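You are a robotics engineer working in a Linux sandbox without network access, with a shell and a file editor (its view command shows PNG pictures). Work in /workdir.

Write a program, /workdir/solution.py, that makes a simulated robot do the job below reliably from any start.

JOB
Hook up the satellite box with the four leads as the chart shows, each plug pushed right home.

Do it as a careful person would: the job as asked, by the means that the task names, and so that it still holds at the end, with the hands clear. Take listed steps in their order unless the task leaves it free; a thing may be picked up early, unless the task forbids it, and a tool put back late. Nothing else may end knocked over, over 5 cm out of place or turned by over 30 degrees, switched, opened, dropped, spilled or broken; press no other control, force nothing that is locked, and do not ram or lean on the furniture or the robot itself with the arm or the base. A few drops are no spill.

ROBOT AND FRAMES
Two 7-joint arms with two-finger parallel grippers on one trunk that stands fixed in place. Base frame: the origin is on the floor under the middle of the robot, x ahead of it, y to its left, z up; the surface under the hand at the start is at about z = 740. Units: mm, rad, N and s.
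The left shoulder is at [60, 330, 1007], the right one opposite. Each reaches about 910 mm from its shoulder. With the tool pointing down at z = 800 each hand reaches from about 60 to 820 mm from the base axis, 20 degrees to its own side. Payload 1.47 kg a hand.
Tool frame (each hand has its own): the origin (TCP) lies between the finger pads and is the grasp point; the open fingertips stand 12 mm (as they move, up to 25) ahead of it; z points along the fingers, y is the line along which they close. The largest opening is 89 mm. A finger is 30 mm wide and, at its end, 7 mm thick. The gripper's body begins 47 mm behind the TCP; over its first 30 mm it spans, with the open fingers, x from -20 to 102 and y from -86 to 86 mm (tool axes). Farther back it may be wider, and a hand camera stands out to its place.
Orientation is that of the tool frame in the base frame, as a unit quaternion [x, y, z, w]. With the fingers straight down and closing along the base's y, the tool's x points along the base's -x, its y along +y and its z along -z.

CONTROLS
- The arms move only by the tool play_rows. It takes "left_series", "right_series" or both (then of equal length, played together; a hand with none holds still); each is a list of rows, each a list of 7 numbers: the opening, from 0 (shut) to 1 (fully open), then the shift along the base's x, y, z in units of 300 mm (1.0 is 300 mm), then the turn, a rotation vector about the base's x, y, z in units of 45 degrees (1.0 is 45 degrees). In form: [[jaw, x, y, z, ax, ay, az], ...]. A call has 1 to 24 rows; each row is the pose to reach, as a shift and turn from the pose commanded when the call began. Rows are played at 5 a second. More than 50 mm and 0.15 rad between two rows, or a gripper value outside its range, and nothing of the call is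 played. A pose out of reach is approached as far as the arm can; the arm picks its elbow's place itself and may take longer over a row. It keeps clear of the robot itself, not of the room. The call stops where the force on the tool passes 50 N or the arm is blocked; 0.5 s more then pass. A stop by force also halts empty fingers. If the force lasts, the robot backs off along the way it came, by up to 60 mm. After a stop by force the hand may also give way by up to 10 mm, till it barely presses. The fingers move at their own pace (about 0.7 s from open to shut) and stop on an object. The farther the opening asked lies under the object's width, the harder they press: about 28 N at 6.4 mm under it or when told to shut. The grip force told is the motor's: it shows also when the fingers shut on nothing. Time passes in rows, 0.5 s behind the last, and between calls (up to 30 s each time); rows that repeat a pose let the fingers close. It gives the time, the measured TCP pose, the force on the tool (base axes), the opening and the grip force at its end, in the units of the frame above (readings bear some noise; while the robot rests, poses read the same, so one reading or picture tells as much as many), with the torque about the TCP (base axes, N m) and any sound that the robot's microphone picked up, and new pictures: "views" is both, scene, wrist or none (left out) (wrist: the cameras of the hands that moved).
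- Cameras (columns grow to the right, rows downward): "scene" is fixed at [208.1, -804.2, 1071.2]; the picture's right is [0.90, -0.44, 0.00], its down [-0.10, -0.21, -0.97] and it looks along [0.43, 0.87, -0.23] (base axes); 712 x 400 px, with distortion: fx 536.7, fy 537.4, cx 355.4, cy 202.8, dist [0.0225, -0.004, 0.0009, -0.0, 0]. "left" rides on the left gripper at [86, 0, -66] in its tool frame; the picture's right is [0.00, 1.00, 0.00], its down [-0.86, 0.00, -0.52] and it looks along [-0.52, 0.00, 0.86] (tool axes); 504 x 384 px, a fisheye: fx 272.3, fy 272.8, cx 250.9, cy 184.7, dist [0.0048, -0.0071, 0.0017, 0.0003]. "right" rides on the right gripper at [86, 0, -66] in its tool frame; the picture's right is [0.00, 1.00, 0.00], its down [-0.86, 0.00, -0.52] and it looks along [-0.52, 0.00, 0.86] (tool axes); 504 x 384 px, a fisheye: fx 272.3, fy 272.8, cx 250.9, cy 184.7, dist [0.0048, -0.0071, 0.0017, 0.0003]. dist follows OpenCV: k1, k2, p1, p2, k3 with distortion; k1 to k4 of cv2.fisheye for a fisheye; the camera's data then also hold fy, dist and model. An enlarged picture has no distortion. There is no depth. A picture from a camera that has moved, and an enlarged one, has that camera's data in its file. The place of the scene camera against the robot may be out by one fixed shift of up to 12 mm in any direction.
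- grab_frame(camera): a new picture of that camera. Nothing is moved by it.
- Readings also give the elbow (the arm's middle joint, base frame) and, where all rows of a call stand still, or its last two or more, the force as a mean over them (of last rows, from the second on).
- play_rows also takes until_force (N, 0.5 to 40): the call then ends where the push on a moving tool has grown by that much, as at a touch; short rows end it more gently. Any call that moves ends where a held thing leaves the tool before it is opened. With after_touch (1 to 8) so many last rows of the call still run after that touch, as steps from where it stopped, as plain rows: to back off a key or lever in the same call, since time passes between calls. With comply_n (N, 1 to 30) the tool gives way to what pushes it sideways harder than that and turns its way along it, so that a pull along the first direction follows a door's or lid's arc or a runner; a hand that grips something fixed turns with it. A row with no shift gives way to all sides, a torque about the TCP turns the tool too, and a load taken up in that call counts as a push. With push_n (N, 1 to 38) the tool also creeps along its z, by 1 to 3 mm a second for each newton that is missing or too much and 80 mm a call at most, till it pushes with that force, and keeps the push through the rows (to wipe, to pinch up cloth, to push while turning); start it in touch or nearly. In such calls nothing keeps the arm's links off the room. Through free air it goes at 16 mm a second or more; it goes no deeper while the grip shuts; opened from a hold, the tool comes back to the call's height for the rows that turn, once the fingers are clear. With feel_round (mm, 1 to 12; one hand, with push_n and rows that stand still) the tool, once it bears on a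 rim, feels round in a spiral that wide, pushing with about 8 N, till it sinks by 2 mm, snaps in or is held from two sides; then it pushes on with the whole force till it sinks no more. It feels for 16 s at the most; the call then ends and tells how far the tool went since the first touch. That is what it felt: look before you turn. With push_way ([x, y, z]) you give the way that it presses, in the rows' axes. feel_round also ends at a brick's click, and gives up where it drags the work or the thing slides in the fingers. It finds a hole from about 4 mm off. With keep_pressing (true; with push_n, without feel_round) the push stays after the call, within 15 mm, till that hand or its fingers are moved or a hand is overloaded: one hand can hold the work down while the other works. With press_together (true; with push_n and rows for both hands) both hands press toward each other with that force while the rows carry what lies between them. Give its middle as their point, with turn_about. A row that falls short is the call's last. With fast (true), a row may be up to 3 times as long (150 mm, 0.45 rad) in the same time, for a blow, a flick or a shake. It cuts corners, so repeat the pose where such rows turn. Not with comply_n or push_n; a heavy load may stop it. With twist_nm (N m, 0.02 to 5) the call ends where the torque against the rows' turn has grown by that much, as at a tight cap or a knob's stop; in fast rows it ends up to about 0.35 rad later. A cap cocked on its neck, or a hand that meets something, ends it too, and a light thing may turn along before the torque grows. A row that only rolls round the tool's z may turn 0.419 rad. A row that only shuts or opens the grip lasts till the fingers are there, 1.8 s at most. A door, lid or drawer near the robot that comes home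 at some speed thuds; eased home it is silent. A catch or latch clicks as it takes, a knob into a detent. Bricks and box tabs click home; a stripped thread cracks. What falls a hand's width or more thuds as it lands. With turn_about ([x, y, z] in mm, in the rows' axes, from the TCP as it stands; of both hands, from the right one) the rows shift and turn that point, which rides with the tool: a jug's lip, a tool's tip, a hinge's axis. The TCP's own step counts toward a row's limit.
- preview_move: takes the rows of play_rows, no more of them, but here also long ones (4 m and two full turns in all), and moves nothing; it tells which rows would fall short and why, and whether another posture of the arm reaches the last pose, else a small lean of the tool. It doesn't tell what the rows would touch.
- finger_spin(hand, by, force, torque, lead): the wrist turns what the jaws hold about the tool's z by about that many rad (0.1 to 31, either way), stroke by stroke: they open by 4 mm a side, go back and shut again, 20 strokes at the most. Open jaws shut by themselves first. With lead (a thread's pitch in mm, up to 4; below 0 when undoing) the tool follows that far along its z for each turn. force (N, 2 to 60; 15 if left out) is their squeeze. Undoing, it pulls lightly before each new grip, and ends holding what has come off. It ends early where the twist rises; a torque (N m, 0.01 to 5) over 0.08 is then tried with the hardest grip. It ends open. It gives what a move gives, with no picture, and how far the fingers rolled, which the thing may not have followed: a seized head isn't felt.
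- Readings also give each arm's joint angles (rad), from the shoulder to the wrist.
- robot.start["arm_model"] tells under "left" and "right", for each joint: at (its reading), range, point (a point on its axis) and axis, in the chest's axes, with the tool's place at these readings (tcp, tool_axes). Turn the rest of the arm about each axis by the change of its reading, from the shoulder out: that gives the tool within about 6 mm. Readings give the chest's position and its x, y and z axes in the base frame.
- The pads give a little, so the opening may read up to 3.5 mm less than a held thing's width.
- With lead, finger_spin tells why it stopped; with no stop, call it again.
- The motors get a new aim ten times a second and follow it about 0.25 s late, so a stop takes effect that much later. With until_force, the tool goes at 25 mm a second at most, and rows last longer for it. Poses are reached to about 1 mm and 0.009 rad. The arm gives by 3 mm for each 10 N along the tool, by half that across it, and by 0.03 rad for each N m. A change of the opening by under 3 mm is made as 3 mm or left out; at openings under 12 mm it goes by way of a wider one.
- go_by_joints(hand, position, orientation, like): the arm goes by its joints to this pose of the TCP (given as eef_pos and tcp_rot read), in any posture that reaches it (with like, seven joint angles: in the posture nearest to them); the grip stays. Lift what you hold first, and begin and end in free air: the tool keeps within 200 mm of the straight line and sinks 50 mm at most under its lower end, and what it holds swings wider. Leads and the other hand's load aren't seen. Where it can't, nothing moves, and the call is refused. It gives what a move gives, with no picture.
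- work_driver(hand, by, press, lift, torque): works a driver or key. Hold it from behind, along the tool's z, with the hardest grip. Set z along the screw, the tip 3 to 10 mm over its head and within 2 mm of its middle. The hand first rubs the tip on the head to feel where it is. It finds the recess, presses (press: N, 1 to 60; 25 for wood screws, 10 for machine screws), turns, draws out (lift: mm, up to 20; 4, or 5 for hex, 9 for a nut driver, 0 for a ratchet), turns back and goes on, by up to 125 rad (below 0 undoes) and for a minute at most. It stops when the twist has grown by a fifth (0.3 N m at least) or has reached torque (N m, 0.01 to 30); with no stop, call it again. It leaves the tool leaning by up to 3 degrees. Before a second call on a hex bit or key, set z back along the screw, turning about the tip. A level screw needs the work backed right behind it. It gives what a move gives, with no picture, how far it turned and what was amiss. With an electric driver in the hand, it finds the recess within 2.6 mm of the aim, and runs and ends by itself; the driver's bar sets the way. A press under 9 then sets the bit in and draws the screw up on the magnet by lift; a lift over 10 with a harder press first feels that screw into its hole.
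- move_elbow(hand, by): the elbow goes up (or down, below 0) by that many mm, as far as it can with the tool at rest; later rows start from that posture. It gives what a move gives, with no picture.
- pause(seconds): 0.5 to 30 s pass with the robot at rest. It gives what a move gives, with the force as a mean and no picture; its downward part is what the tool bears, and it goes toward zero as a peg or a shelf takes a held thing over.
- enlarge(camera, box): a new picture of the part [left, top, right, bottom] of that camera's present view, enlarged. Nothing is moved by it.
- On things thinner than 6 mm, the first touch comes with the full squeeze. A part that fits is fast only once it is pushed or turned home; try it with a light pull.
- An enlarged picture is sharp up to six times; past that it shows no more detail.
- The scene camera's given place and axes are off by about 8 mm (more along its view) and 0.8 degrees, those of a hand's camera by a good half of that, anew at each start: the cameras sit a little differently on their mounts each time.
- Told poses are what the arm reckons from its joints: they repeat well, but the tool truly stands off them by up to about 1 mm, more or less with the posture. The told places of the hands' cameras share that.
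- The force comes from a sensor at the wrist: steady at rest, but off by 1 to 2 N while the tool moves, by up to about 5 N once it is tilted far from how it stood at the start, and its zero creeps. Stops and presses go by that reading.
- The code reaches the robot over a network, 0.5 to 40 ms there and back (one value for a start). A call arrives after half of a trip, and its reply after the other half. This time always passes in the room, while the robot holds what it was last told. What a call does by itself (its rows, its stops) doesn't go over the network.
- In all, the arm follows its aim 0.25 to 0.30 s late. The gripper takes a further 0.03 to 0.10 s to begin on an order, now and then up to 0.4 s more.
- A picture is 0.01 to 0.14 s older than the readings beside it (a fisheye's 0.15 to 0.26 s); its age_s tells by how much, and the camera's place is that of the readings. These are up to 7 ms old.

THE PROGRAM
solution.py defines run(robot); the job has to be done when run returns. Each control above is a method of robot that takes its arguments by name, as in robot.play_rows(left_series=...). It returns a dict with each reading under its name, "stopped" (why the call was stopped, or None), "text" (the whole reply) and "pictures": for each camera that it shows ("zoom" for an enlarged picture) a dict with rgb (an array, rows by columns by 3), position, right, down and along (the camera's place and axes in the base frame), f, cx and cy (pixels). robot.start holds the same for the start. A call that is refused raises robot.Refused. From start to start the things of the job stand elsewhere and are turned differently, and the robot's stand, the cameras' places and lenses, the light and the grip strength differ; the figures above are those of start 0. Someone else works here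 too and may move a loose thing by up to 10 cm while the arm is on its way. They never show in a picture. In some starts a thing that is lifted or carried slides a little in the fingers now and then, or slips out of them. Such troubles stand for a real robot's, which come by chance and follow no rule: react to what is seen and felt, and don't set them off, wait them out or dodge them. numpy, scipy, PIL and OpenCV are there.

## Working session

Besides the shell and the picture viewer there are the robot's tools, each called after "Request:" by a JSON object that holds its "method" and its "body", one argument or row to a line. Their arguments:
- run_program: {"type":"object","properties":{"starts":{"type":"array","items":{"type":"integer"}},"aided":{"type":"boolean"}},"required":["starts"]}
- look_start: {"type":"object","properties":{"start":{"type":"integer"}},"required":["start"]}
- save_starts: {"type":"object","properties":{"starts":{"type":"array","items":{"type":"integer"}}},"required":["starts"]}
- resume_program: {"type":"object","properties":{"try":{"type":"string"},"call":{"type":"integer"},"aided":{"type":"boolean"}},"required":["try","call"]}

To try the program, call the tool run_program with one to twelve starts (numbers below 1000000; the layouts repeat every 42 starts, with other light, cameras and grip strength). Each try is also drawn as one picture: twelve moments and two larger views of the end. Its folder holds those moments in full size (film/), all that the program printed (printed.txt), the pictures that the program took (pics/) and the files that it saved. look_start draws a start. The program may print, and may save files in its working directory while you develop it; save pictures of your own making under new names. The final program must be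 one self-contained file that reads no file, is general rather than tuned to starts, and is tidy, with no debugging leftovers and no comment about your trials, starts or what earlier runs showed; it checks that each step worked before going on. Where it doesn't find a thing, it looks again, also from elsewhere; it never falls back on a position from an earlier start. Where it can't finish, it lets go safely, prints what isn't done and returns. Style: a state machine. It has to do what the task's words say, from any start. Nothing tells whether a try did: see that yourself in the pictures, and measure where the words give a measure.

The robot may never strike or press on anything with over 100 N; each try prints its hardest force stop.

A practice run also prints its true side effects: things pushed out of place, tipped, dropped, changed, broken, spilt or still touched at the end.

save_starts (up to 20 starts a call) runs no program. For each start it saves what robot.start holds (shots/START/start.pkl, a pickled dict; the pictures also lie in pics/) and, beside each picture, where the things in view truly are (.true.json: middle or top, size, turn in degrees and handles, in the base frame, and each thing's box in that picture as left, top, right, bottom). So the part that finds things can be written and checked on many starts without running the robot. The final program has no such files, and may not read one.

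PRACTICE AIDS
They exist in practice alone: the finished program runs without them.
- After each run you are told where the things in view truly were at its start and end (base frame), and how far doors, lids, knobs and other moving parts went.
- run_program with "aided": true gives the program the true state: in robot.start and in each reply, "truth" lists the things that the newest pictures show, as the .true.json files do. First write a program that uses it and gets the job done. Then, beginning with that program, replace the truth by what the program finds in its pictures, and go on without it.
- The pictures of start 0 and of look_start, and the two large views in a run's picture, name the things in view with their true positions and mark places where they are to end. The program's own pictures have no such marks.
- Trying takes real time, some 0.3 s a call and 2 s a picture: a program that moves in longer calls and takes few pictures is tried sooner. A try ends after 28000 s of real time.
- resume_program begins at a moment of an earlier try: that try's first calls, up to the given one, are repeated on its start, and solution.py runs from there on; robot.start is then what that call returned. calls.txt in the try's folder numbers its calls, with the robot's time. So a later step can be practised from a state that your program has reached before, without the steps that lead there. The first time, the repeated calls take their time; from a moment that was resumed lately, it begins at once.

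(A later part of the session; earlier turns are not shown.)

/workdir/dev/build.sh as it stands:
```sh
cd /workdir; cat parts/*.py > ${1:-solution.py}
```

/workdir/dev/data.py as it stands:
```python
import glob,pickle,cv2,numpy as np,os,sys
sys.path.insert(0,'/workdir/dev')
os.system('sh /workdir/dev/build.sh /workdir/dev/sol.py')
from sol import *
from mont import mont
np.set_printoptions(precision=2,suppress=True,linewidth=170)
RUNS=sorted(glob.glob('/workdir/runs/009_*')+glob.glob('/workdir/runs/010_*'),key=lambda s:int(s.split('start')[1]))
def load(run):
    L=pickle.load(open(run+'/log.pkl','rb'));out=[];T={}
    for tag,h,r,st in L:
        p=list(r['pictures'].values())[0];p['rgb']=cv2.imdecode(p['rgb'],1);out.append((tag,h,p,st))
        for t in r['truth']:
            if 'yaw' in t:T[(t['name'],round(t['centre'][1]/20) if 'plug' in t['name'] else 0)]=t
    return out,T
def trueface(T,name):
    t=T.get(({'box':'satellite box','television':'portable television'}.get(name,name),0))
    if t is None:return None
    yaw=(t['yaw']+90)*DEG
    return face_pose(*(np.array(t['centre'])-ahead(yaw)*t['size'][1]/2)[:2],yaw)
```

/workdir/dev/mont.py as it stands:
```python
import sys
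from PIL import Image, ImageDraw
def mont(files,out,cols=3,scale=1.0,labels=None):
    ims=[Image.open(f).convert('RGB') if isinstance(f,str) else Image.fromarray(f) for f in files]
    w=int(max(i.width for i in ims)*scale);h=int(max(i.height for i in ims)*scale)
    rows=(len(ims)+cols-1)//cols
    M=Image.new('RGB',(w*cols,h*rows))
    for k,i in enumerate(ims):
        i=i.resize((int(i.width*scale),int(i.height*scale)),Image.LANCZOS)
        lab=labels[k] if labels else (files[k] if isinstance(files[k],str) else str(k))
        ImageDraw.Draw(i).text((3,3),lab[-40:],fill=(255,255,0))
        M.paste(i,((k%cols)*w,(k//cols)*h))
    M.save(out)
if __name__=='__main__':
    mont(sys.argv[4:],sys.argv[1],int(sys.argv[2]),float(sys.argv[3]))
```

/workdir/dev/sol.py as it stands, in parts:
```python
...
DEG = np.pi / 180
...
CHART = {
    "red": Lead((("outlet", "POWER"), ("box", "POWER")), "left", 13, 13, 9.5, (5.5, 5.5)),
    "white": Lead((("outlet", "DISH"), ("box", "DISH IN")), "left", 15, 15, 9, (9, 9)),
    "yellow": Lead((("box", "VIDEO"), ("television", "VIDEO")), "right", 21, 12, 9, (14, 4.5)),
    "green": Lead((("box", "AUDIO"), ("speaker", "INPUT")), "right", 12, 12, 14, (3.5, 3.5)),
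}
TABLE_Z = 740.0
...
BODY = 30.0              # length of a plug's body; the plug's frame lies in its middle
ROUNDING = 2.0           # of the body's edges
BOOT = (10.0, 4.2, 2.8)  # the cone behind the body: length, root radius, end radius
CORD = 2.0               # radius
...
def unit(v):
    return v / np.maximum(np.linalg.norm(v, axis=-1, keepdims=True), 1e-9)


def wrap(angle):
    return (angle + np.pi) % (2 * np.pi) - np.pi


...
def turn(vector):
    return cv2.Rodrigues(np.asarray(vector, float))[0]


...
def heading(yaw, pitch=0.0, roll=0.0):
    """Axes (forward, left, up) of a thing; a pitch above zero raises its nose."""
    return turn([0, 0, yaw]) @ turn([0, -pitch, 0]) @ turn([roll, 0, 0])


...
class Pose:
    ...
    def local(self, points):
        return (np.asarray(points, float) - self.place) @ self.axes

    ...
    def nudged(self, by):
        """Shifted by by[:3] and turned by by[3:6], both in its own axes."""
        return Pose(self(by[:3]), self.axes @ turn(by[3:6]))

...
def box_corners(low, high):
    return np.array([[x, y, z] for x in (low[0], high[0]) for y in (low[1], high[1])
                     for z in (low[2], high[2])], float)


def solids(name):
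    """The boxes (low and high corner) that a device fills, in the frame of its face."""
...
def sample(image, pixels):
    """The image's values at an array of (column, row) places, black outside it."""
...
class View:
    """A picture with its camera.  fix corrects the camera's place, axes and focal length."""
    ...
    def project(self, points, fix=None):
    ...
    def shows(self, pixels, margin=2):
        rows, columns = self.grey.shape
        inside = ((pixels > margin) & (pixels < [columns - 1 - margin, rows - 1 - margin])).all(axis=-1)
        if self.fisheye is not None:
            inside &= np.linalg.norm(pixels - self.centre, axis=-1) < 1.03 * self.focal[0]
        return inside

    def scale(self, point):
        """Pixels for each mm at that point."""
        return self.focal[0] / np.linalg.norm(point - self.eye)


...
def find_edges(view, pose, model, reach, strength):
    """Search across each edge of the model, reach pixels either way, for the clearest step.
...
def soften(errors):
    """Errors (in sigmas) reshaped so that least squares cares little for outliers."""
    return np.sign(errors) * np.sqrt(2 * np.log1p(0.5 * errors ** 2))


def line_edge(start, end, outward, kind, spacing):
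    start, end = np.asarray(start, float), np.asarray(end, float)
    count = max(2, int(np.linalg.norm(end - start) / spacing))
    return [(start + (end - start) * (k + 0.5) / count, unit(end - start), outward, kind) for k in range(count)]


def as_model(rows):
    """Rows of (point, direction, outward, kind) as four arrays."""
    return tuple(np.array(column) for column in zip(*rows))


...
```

View /workdir/v/a.png

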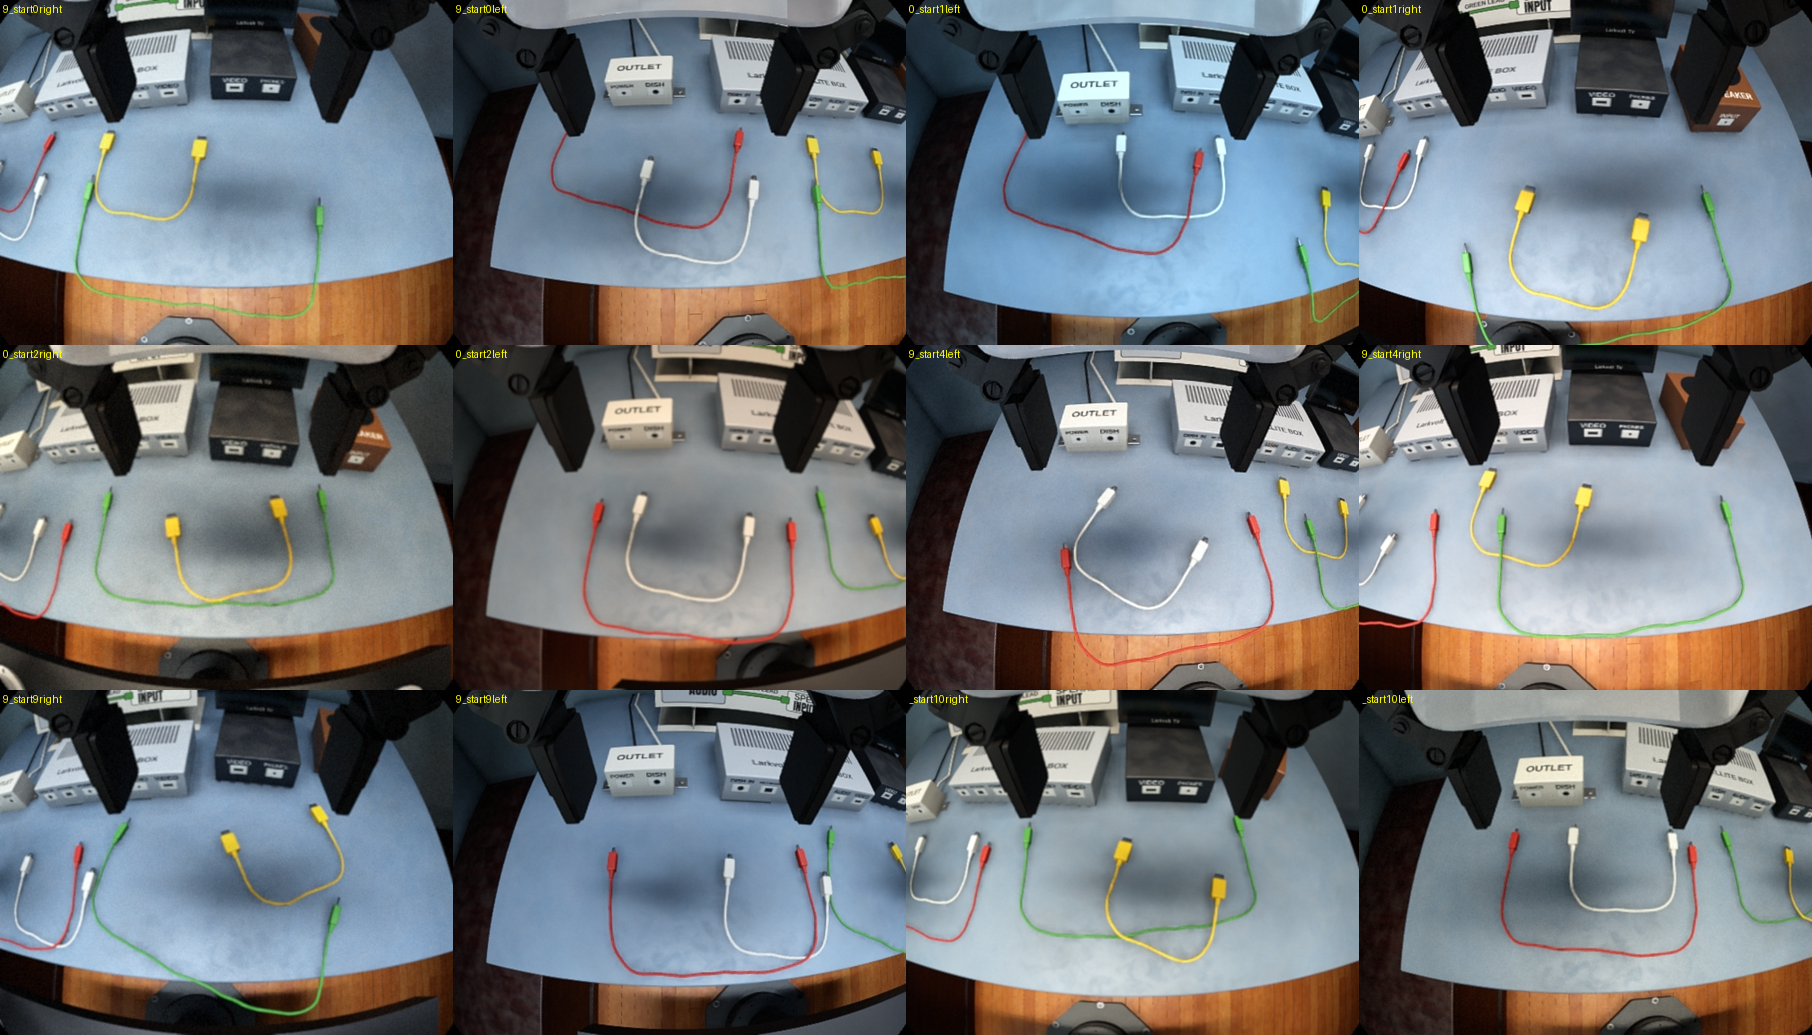

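```bash
cd /workdir && cat > dev/t1.py <<'E'
from data import *
res=pickle.load(open('/workdir/dev/cal.pkl','rb'));ims=[];lab=[]
for run in (RUNS[4],RUNS[9]):
    L,T=load(run);faces,fx=res[run]
    for k in ('top','obl'):
      for tag,h,p,st in L:
        if tag[0]==k: ims.append(p['rgb'][::-1,::-1].copy());lab.append(run[-8:]+h)
mont(ims,'/workdir/v/a.png',8,0.47,lab)
L=pickle.load(open('/workdir/runs/007_start0/log.pkl','rb'))
print([(l[0],list(l[2]['pictures'])) for l in L])
mont([list(l[2]['pictures'].values())[0]['rgb'][::-1,::-1].copy() for l in L][:12],'/workdir/v/b.png',4,0.8,[str(l[0]) for l in L])
E
cd dev && python3 t1.py
```

```text
[('o', ['left']), ('white', ['zoom']), ('white', ['zoom']), ('o', ['left']), ('white', ['zoom']), ('white', ['zoom']), ('o', ['left']), ('red', ['zoom']), ('red', ['zoom']), ('o', ['left']), ('red', ['zoom']), ('red', ['zoom']), ('o', ['right']), ('yellow', ['zoom']), ('yellow', ['zoom']), ('o', ['right']), ('yellow', ['zoom']), ('yellow', ['zoom']), ('o', ['right']), ('green', ['zoom']), ('green', ['zoom']), ('o', ['right']), ('green', ['zoom']), ('green', ['zoom'])]
```

View /workdir/v/a.png

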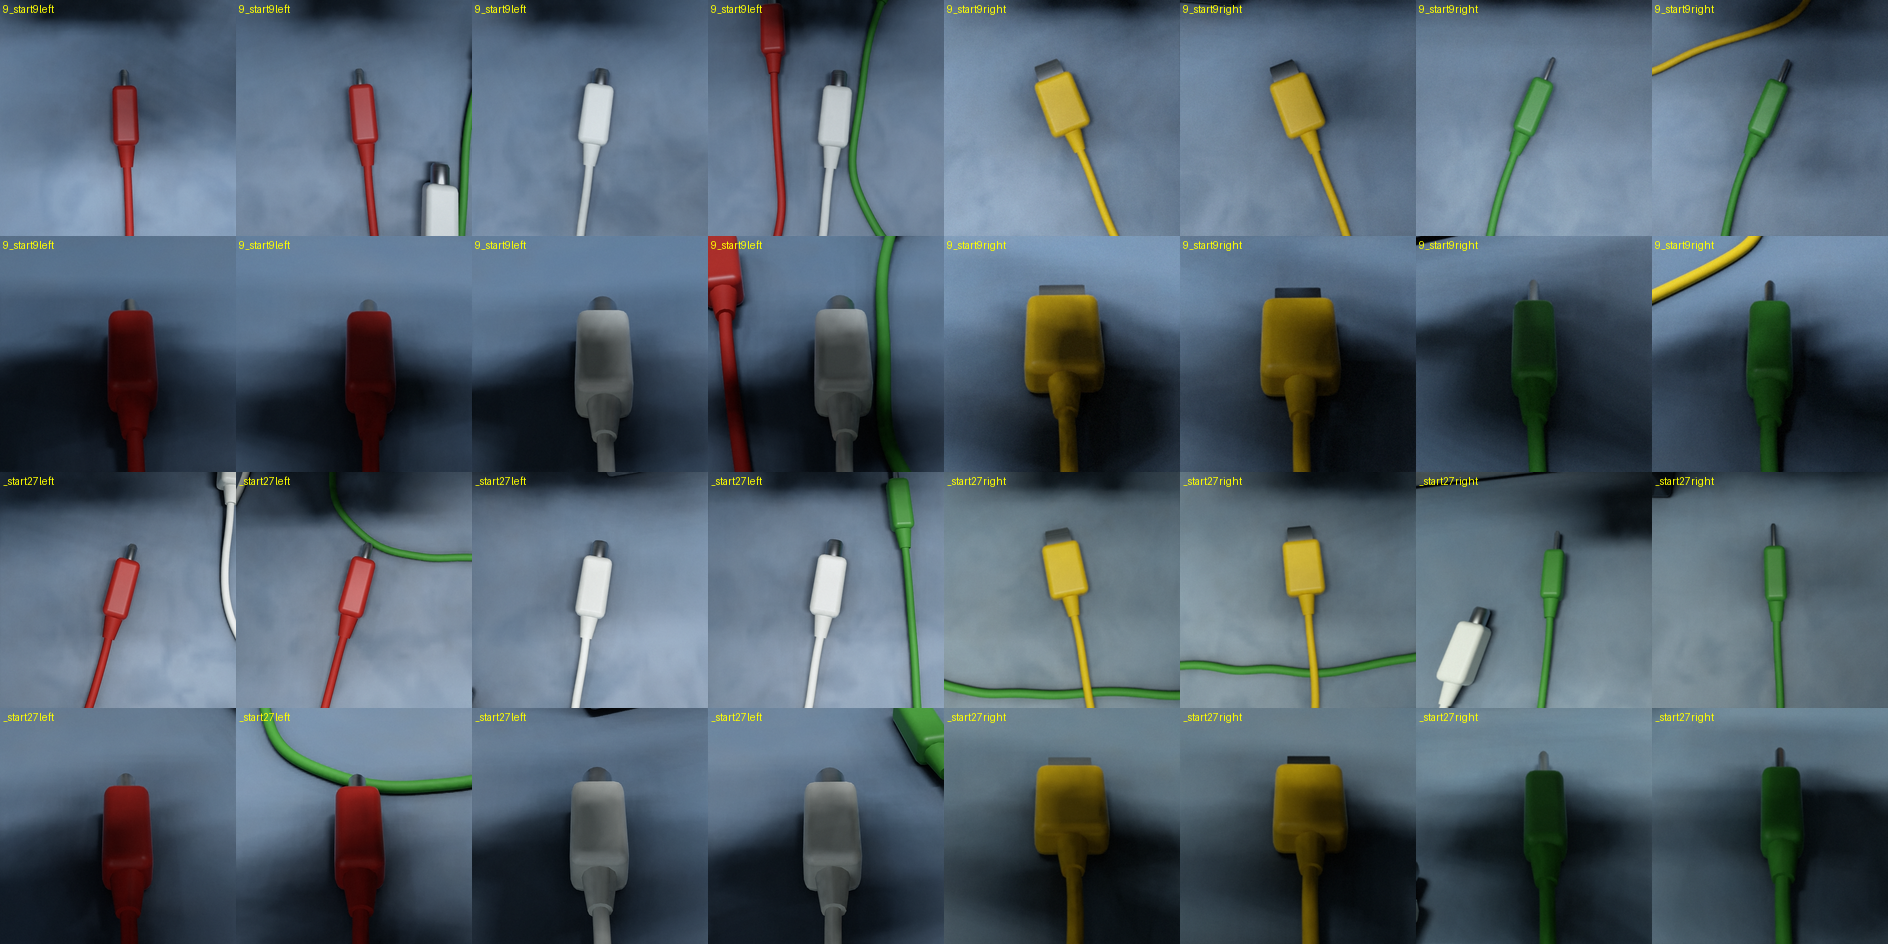

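View /workdir/v/b.png

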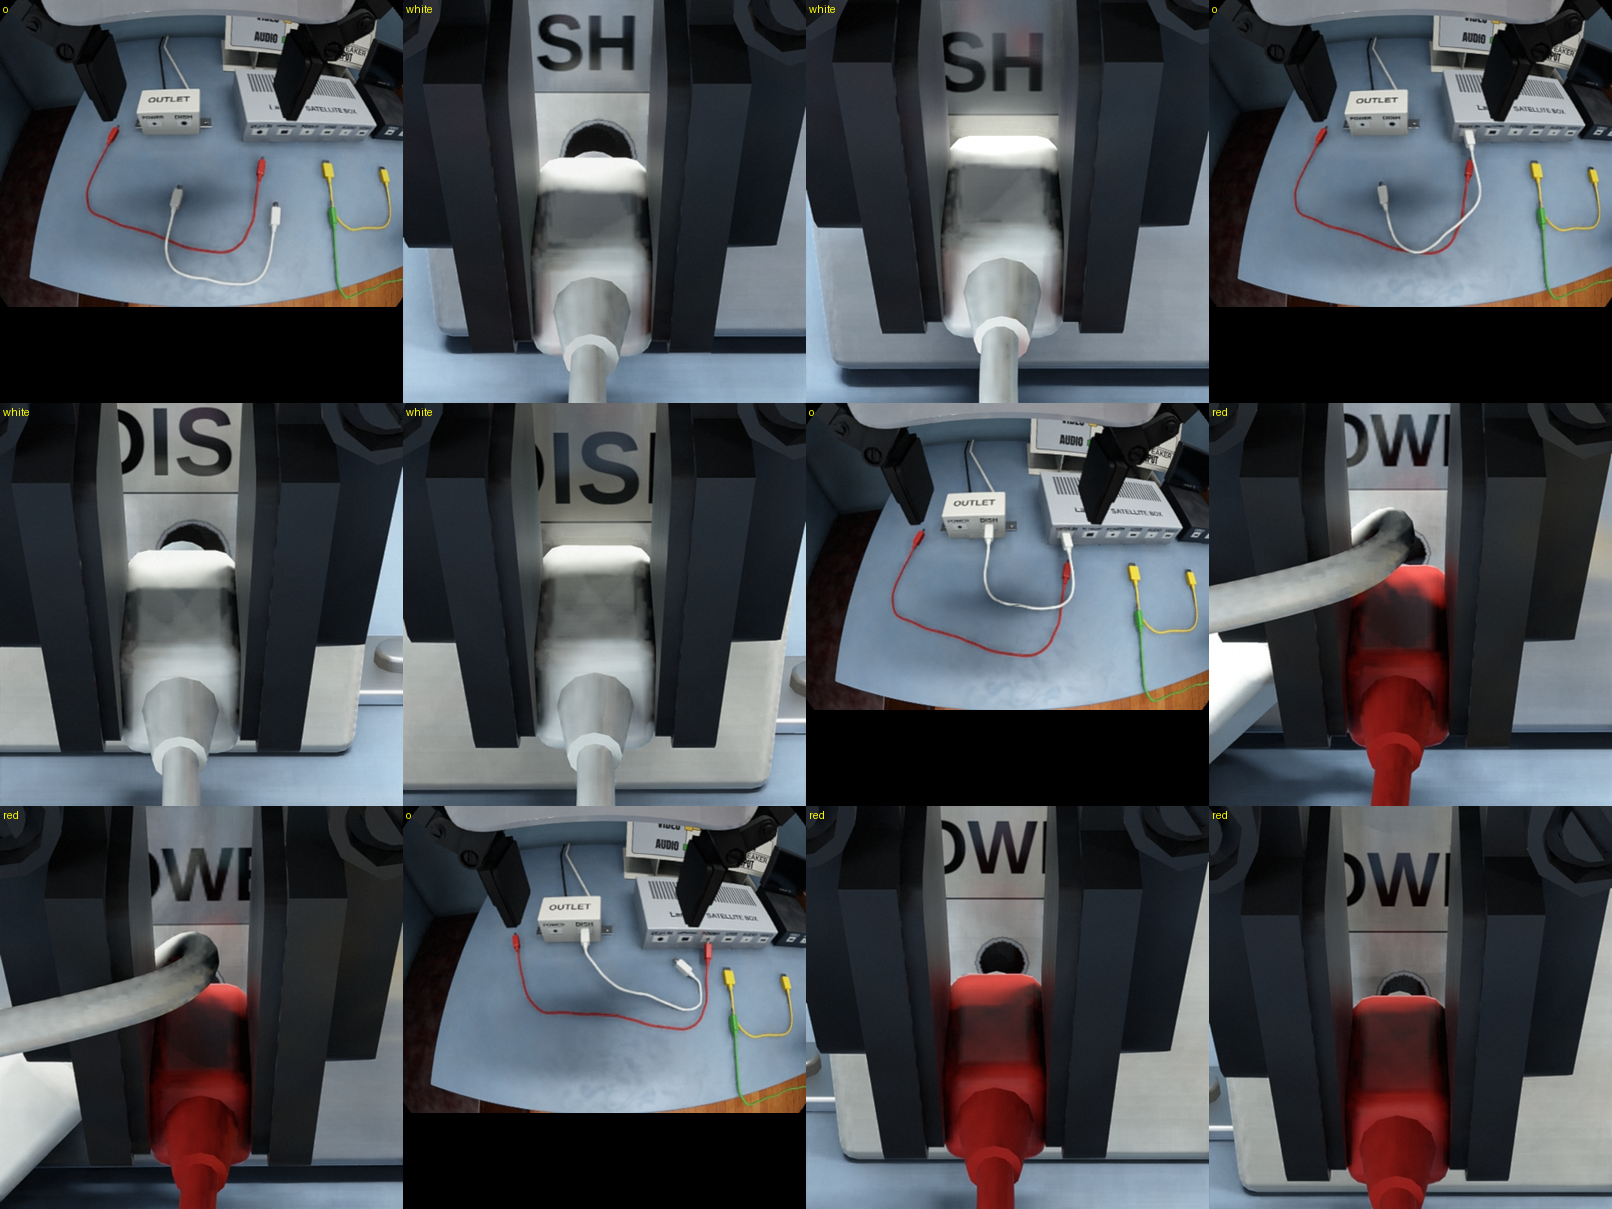

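```bash
cd /workdir && cat > parts/40_plugs.py <<'E'
# --------------------------------------------------------- seeing the leads
# A plug's pose has its origin in the middle of the body and x toward the nose.

TINTS = {"red": (1.0, -0.6, -0.4), "white": (0.9, 0.0, -0.4),
         "yellow": (0.5, 0.4, -0.9), "green": (-0.7, 1.6, -0.9)}
BODY_EDGE, BOOT_EDGE = 0, 1


def lying_pose(colour, x, y, yaw):
    return Pose(np.array([x, y, TABLE_Z + CHART[colour].height / 2]), heading(yaw))


def plug_corners(colour, margin=0.0):
    lead = CHART[colour]
    half = np.array([BODY, lead.width, lead.height]) / 2 + margin
    return box_corners(-half - [BOOT[0], 0, 0], half + [lead.nose, 0, 0])


class TableMap:
    """A picture laid on the table, a pixel to a mm (rows along x), with a mask for each lead."""
    LEVEL = TABLE_Z + 7

    def __init__(self, view, middle, half, faces):
        self.view = view
        self.origin = np.round(middle[:2]) - half
        x, y = np.mgrid[:2 * half[0], :2 * half[1]] + self.origin[:, None, None]
        pixels = view.project(np.stack([x, y, np.full(x.shape, self.LEVEL)], axis=-1))
        self.rgb = sample(cv2.GaussianBlur(view.rgb, (0, 0), max(0.5, 0.5 * view.scale(middle))), pixels)
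        self.open = view.shows(pixels)
        for name, face in faces.items():
            for low, high in solids(name):
                self.open &= ~self.shade(face(box_corners(np.subtract(low, 3), np.add(high, 3))))
        fronts = np.array(sorted((face.place[1], face.place[0]) for face in faces.values()))
        self.open &= x < np.interp(y, *fronts.T) + 70
        self.masks = self.sort_colours()

    def sort_colours(self):
        logs = np.log(self.rgb + 8)
        ground = np.log(cv2.medianBlur(self.rgb.astype(np.uint8), 61) + 8.0)
        table = np.median(logs[self.open & (self.rgb[..., 2] > self.rgb[..., 0] * 0.85)], axis=0)
        redness, yellowness = np.moveaxis(-np.diff(logs - table), -1, 0)
        on_table = abs(np.diff(ground - table)).max(axis=-1) < 0.25
        lighter = (logs - ground)[..., 0]
        coloured = self.open & (abs(np.diff(logs - ground)).max(axis=-1) > 0.18)
        masks = {"red": coloured & (redness > 0.3) & (yellowness < 0.15 + 0.4 * redness),
                 "yellow": coloured & (yellowness > 0.33) & (redness > -0.02) & (redness < 0.5 * yellowness),
                 "green": coloured & (redness < -0.04) & (yellowness - redness > 0.3),
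                 "white": self.open & on_table & (abs(redness - 0.1) < 0.2) & (abs(yellowness - 0.1) < 0.2)
                 & (lighter > np.maximum(0.14, 0.45 * ndimage.maximum_filter(lighter, 9)))}
        masks["white"] &= ~ndimage.binary_dilation(masks["yellow"], iterations=3)
        for mask in masks.values():
            labels, _ = ndimage.label(mask, np.ones((3, 3)))
            mask &= np.bincount(labels.ravel())[labels] > 25
        return masks

    def cells(self, points):
        """(column, row) of the places under these points."""
        return (points[..., :2] - self.origin)[..., ::-1]

    def shade(self, corners):
        """The part of the map that a convex thing with these corners hides."""
        eye = self.view.eye
        spots = eye + (corners - eye) * ((eye[2] - self.LEVEL) / np.maximum(eye[2] - corners[:, 2:], 20))
        outline = cv2.convexHull(np.round(self.cells(spots)).astype(np.int32))
        return cv2.fillConvexPoly(np.zeros(self.rgb.shape[:2], np.uint8), outline, 1) > 0

    def plugs(self, colour, seated=()):
        """The loose plugs of that colour, the clearest first; seated: poses of plugs to pass over."""
        mask = self.masks[colour].copy()
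        for pose in seated:
            mask &= ~self.shade(pose(plug_corners(colour, 4)))
        width = CHART[colour].width
        across, along = np.mgrid[-18:19, -36:25]
        outside = np.minimum(np.maximum(abs(across) - width / 2, abs(along) - BODY / 2), np.maximum(
            abs(across) - np.interp(-along, [BODY / 2, BODY / 2 + BOOT[0] + 2], [BOOT[1], CORD]), along))
        drawing = np.clip(0.7 - outside / 2, 0, 1).astype(np.float32)
        across, along = np.mgrid[-24:25, -50:39]
        patch = np.stack([along, across, 0 * along], axis=-1)
        image = cv2.GaussianBlur(mask.astype(np.float32), (0, 0), 0.8)
        bulk = cv2.GaussianBlur(image, (0, 0), 6)
        found = []
        while bulk.max() > 0.45:
            row, column = np.unravel_index(bulk.argmax(), bulk.shape)
            cv2.circle(bulk, (int(column), int(row)), 14, 0, -1)
            tries = []
            for yaw in np.arange(-180, 180, 5) * DEG:
                pose = lying_pose(colour, *(self.origin + [row, column]), yaw)
                scores = cv2.matchTemplate(sample(image, self.cells(pose(patch))), drawing, cv2.TM_CCOEFF_NORMED)
                _, score, _, (forward, left) = cv2.minMaxLoc(scores)
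                tries.append((score, Pose(pose([forward - 14, left - 6, 0]), pose.axes)))
            found.append(max(tries, key=lambda item: item[0]))
        plugs = []
        for score, pose in sorted(found, key=lambda item: -item[0]):
            if score > 0.6 and all(np.linalg.norm(pose.place - other.place) > 20 for other in plugs):
                pose.score = score
                plugs.append(pose)
        return plugs


def plug_outline(colour, eye):
    """The outline of a plug's body and boot as seen from eye (in the plug's frame)."""
    lead, rows = CHART[colour], []
    half = np.array([BODY, lead.width, lead.height]) / 2 - ROUNDING
    corners = box_corners(-half, half)
    sight = unit(-eye)
    plane = np.linalg.svd(sight[None])[2][1:]

    def flat(points):
        return np.float32((points - eye) @ plane.T / ((points - eye) @ sight)[..., None] * np.linalg.norm(eye))

    ring = np.array([[0, np.cos(angle), np.sin(angle)] for angle in np.arange(12) * np.pi / 6])
    root, end = np.array([-BODY / 2, 0, 0]), np.array([-BODY / 2 - BOOT[0], 0, 0])
    tail = cv2.convexHull(flat(np.vstack([root + ring * BOOT[1], end + ring * BOOT[2], 2 * end + ring * BOOT[1]])))
    hull = cv2.convexHull(flat(corners), returnPoints=False)[:, 0]
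    for start, stop in zip(corners[hull], corners[np.roll(hull, 1)]):
        out = unit(np.cross(stop - start, start - eye))
        out *= np.sign(out @ start)
        rows += [row for row in line_edge(start + ROUNDING * out, stop + ROUNDING * out, out, BODY_EDGE, 0.8)
                 if cv2.pointPolygonTest(tail, flat(row[0]).tolist(), True) < -0.7]
    body = cv2.convexHull(flat(corners))
    for out in unit(np.cross(sight, [1, 0, 0])) * [[1], [-1]]:
        rows += [row for row in line_edge(root + out * BOOT[1], end + out * BOOT[2], out, BOOT_EDGE, 1.0)
                 if cv2.pointPolygonTest(body, flat(row[0]).tolist(), True) < -ROUNDING - 0.7]
    return as_model(rows)


def fit_plug(views, colour, pose, slack, start=np.zeros(6), reaches=(3.0, 1.5, 0.7)):
    """Fit a plug's outline to pictures.  slack: how far it may shift and turn.  Gives pose and share found."""
    slack = np.r_[slack, 0.1, 0.3]
    state = np.r_[start, 0, 0] / slack

    def strength(inner, outer):
        return (inner - outer) @ TINTS[colour] / 3

    def misses(x):
        return [edges.misses(pose.nudged(x * slack), (x * slack)[6 + edges.kinds]) / edges.view.scale(pose.place)
                for edges in found]

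    for reach in reaches:
        now = pose.nudged(state * slack)
        models = [plug_outline(colour, now.local(view.eye)) for view in views]
        found = [find_edges(view, now, model, max(reach * view.scale(pose.place), 2), strength)
                 for view, model in zip(views, models)]
        state = least_squares(lambda x: np.r_[0.5 * soften(np.concatenate(misses(x)) / (0.2 * reach)), x],
                              state, method="lm").x
    share = min((abs(miss) < 0.45).sum() / len(model[0]) for miss, model in zip(misses(state), models))
    fit_plug.last = (found, misses(state), state * slack)
    return pose.nudged(state * slack), share


E
cat > dev/t_map.py <<'E'
from data import *
import time
res=pickle.load(open('/workdir/dev/cal.pkl','rb'));ims=[];lab=[]
COL={'red':(255,0,0),'white':(255,0,255),'yellow':(255,255,0),'green':(0,255,0)}
def draw(m,found):
    im=(m.rgb*np.where(m.open,1,.4)[...,None]).astype(np.uint8).copy()
    for c in COL: im[m.masks[c]]=COL[c]
    for p in found:
        a,b=m.cells(p([[0,0,0],[30,0,0]])).astype(int);cv2.arrowedLine(im,tuple(a),tuple(b),(0,0,0),2)
    return im[::-1,::-1].copy()
if __name__=='__main__':
  for run in RUNS:
    L,T=load(run);faces,fx=res[run]
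    for tag,h,p,st in L:
        if tag=='leads':
            t0=time.time()
            v=View(p,fx[h]);m=TableMap(v,np.array([faces['box'].place[0]-130,v.eye[1],747]),(250,400),faces);s=run[-8:]+h[0];F=[]
            for c in CHART:
                if CHART[c].hand!=h:continue
                for q in m.plugs(c):
                    F.append(q)
                    t=min([t for t in T.values() if t['name']==c+' plug'],key=lambda t:np.linalg.norm(t['centre']-q.place))
                    s+=f" {c[0]} {q.score:.2f} {(q([(CHART[c].nose-10)/2,0,0])-t['centre'])[:2].round()} {wrap(q.yaw-(t['yaw']+90)*DEG)/DEG:.0f}"
            print(s,round(time.time()-t0,2));ims.append(draw(m,F));lab.append(run[-8:]+h)
  mont(ims,'/workdir/v/a.png',5,0.48,lab)
E
cd dev && python3 t_map.py
```

```text
9_start0r y 0.93 [ 2. -1.] 1 y 0.86 [ 1. -1.] 0 g 0.95 [ 1. -0.] 2 g 0.89 [1. 0.] 4 0.81
9_start0l r 0.93 [ 2. -2.] 0 r 0.82 [-293.  213.] -165 r 0.79 [-72.  15.] 0 r 0.61 [-170.  147.] -90 w 0.98 [2. 0.] 1 w 0.97 [ 0. -3.] -4 w 0.74 [190. 254.] 1 w 0.67 [ 127. -102.] -24 w 0.65 [195. 200.] 41 1.05
0_start1l r 0.92 [ 1. -3.] -4 r 0.82 [-38.   6.] 1 r 0.70 [-70.  14.] 1 r 0.68 [-317.    3.] 141 r 0.68 [-321.  -61.] 16 w 0.98 [ 2. -2.] 1 w 0.97 [ 3. -5.] -4 w 0.80 [-281.  -68.] -74 w 0.69 [ 49. -17.] -169 w 0.60 [ 52. -85.] -39 0.87
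0_start1r y 0.97 [-2. -1.] -1 y 0.95 [-1. -2.] -1 g 0.94 [-2. -1.] 1 g 0.88 [-1. -1.] -2 g 0.86 [-99. -31.] -174 0.7
0_start2r y 0.94 [ 0. -1.] -1 y 0.92 [ 0. -1.] -1 g 0.91 [-0. -1.] -5 g 0.87 [-0.  1.] 5 0.68
0_start2l r 0.87 [ 1. -0.] 1 r 0.87 [-0. -1.] -4 r 0.79 [-236.   -6.] -169 r 0.78 [-208.   -7.] 91 r 0.76 [-211. -175.] 91 r 0.76 [-210.  -28.] 96 r 0.73 [-210.  -49.] 96 r 0.73 [-193.   -4.] 6 r 0.70 [-188.   59.] -24 r 0.70 [-210. -111.] -84 w 0.98 [3. 0.] 2 w 0.97 [ 1. -3.] -3 w 0.84 [-196.   -0.] 132 w 0.74 [117. 101.] -173 w 0.68 [176. 239.] 87 1.34
9_start4l r 0.92 [ 1. -1.] -1 r 0.84 [-0. -2.] -6 r 0.78 [-170.   22.] 169 r 0.66 [266. 226.] 29 r 0.63 [143. 239.] 59 w 0.97 [ 2. -1.] 2 w 0.96 [ 1. -4.] -3 0.85
9_start4r y 0.93 [ 1. -1.] 3 y 0.90 [ 1. -1.] 3 g 0.95 [ 1. -1.] 0 g 0.83 [ 1. -1.] -4 0.71
9_start9r y 0.94 [ 1. -0.] -1 y 0.83 [ 1. -1.] -6 g 0.96 [-0. -1.] -2 g 0.86 [0. 1.] 3 g 0.84 [-117.  129.] -92 g 0.75 [-101.   26.] -167 1.02
9_start9l r 0.91 [-0.  0.] 4 r 0.83 [-1. -2.] -5 r 0.80 [-241.  -14.] 85 r 0.77 [-188.   17.] -1 r 0.76 [-243. -164.] -95 r 0.76 [-242.  -82.] -95 r 0.75 [-243. -136.] -95 r 0.70 [-225.   15.] -176 r 0.67 [-250.   98.] -56 r 0.65 [-185.   83.] -26 r 0.63 [-39. 229.] -106 w 0.98 [ 1. -2.] -2 w 0.95 [-1. -5.] -9 w 0.70 [195. 362.] -77 w 0.64 [120. -17.] 151 1.5
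_start10r y 0.93 [ 0. -2.] 1 y 0.92 [ 0. -2.] -3 g 0.90 [2. 0.] 4 g 0.87 [ 1. -2.] -3 0.75
_start10l r 0.87 [ 2. -0.] 0 r 0.86 [ 1. -1.] -5 r 0.76 [-244.    2.] 5 r 0.63 [-135.  197.] -20 w 0.98 [4. 0.] 3 w 0.97 [ 3. -3.] -2 w 0.74 [135. 275.] -7 w 0.73 [-274.   47.] 88 w 0.71 [ 75. 136.] 178 w 0.69 [72.  6.] 33 1.03
_start14l r 0.92 [-0. -2.] 0 r 0.79 [-1. -2.] -3 r 0.77 [-101.  151.] 92 r 0.74 [-200.  123.] 25 r 0.70 [-60.  25.] -180 r 0.70 [189. 329.] -105 r 0.63 [-51. 339.] -80 w 0.97 [2. 0.] 0 w 0.96 [ 4. -2.] -1 w 0.73 [131. 218.] -10 1.08
_start14r y 0.94 [ 3. -0.] 1 y 0.93 [2. 1.] 1 g 0.93 [ 1. -1.] 1 g 0.85 [ 1. -1.] -4 0.72
_start17l r 0.90 [ 1. -1.] 1 r 0.83 [ 1. -3.] -4 r 0.63 [ 28. 225.] -94 w 0.98 [ 3. -1.] 3 w 0.98 [ 3. -4.] -2 w 0.74 [ 94. 291.] -107 w 0.74 [ 50. 281.] 3 1.02
_start17r y 0.92 [ 1. -3.] -3 y 0.92 [ 0. -2.] 2 g 0.92 [ 1. -2.] 1 g 0.91 [ 1. -1.] 3 0.78
_start23l r 0.91 [ 1. -1.] 4 r 0.84 [ 1. -3.] -6 r 0.69 [-172.  -23.] -21 r 0.68 [-166.   47.] 109 r 0.61 [ -9. 197.] -121 w 0.97 [ 0. -2.] 0 w 0.96 [ 0. -6.] -5 w 0.72 [-159.  -64.] -105 w 0.65 [-150.    7.] -80 1.04
_start23r y 0.97 [ 0. -2.] -1 y 0.95 [ 2. -1.] 4 g 0.92 [-0. -0.] 5 g 0.88 [-0. -1.] 0 g 0.79 [-146.  -80.] -105 0.81
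_start27r y 0.95 [0. 0.] -1 y 0.95 [ 1. -0.] -2 g 0.91 [-1. -0.] 3 g 0.88 [-1.  1.] -2 0.75
_start27l r 0.96 [-0. -0.] 1 r 0.77 [1. 0.] -4 r 0.77 [-117.  101.] -84 r 0.70 [-107.  150.] -94 r 0.64 [-206.  185.] -39 r 0.63 [-51.  19.] 176 w 0.97 [ 1. -1.] 0 w 0.96 [ 1. -3.] -5 w 0.69 [133. 350.] -10 0.98
_start28r y 0.97 [-0.  0.] -2 y 0.95 [-0. -0.] 1 g 0.94 [-0.  0.] -2 g 0.86 [-0. -0.] 2 0.76
_start28l r 0.88 [1. 0.] 1 r 0.88 [ 1. -1.] -4 r 0.65 [-204.    9.] -34 w 0.95 [ 0. -2.] -1 w 0.95 [-1. -6.] -8 w 0.81 [-147.  -20.] 119 w 0.66 [239. 380.] -26 1.07
_start29l r 0.92 [1. 0.] 1 r 0.80 [-0. -1.] -4 r 0.68 [-49.  -7.] -4 r 0.62 [-90. 231.] -14 w 0.97 [ 1. -2.] -3 w 0.97 [ 3. -0.] 2 w 0.81 [-219.   73.] 147 0.91
_start29r y 0.92 [1. 1.] 3 y 0.90 [2. 0.] -2 g 0.94 [-0.  0.] -3 g 0.85 [0. 1.] 6 g 0.81 [-99. 176.] 87 g 0.76 [-88. 199.] 87 0.93
_start35r y 0.92 [ 0. -1.] 1 y 0.91 [ 1. -1.] 1 g 0.97 [-0. -1.] 0 g 0.79 [ 0. -1.] -5 g 0.73 [-52.  -5.] 0 g 0.73 [-83. -11.] 0 g 0.73 [-115.  -17.] -180 0.97
_start35l r 0.88 [ 1. -1.] -5 r 0.87 [1. 1.] 2 r 0.78 [-254. -206.] -90 r 0.76 [-254.  -62.] 90 r 0.76 [-254. -130.] -90 r 0.75 [-255. -171.] 90 r 0.71 [-233.  -36.] -8 r 0.70 [-79. 179.] -113 r 0.67 [-230.   29.] 117 w 0.97 [ 1. -4.] -5 w 0.97 [ 2. -2.] 2 w 0.85 [-144.  143.] 150 w 0.73 [167. 358.] 12 w 0.65 [-149.   63.] 80 1.54
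_start36r y 0.93 [ 1. -0.] -1 y 0.89 [ 1. -0.] 4 g 0.95 [ 0. -1.] 0 g 0.90 [-0.  0.] 1 0.82
_start36l r 0.91 [ 1. -1.] 3 r 0.86 [-0. -1.] -2 r 0.78 [-219.  -31.] 178 w 0.97 [ 0. -0.] 3 w 0.97 [ 1. -3.] -2 w 0.80 [-198.    3.] 128 w 0.77 [179. 246.] 8 1.09
_start38r y 0.94 [ 1. -1.] 0 y 0.89 [1. 0.] 5 g 0.90 [ 1. -1.] -4 g 0.87 [1. 0.] 1 0.84
_start38l r 0.91 [ 2. -1.] 2 r 0.83 [-2. -2.] -3 r 0.60 [159. 206.] -133 w 0.98 [ 2. -1.] -1 w 0.98 [ 3. -3.] -6 w 0.75 [185. 243.] -31 w 0.69 [172. 183.] 179 0.98
```

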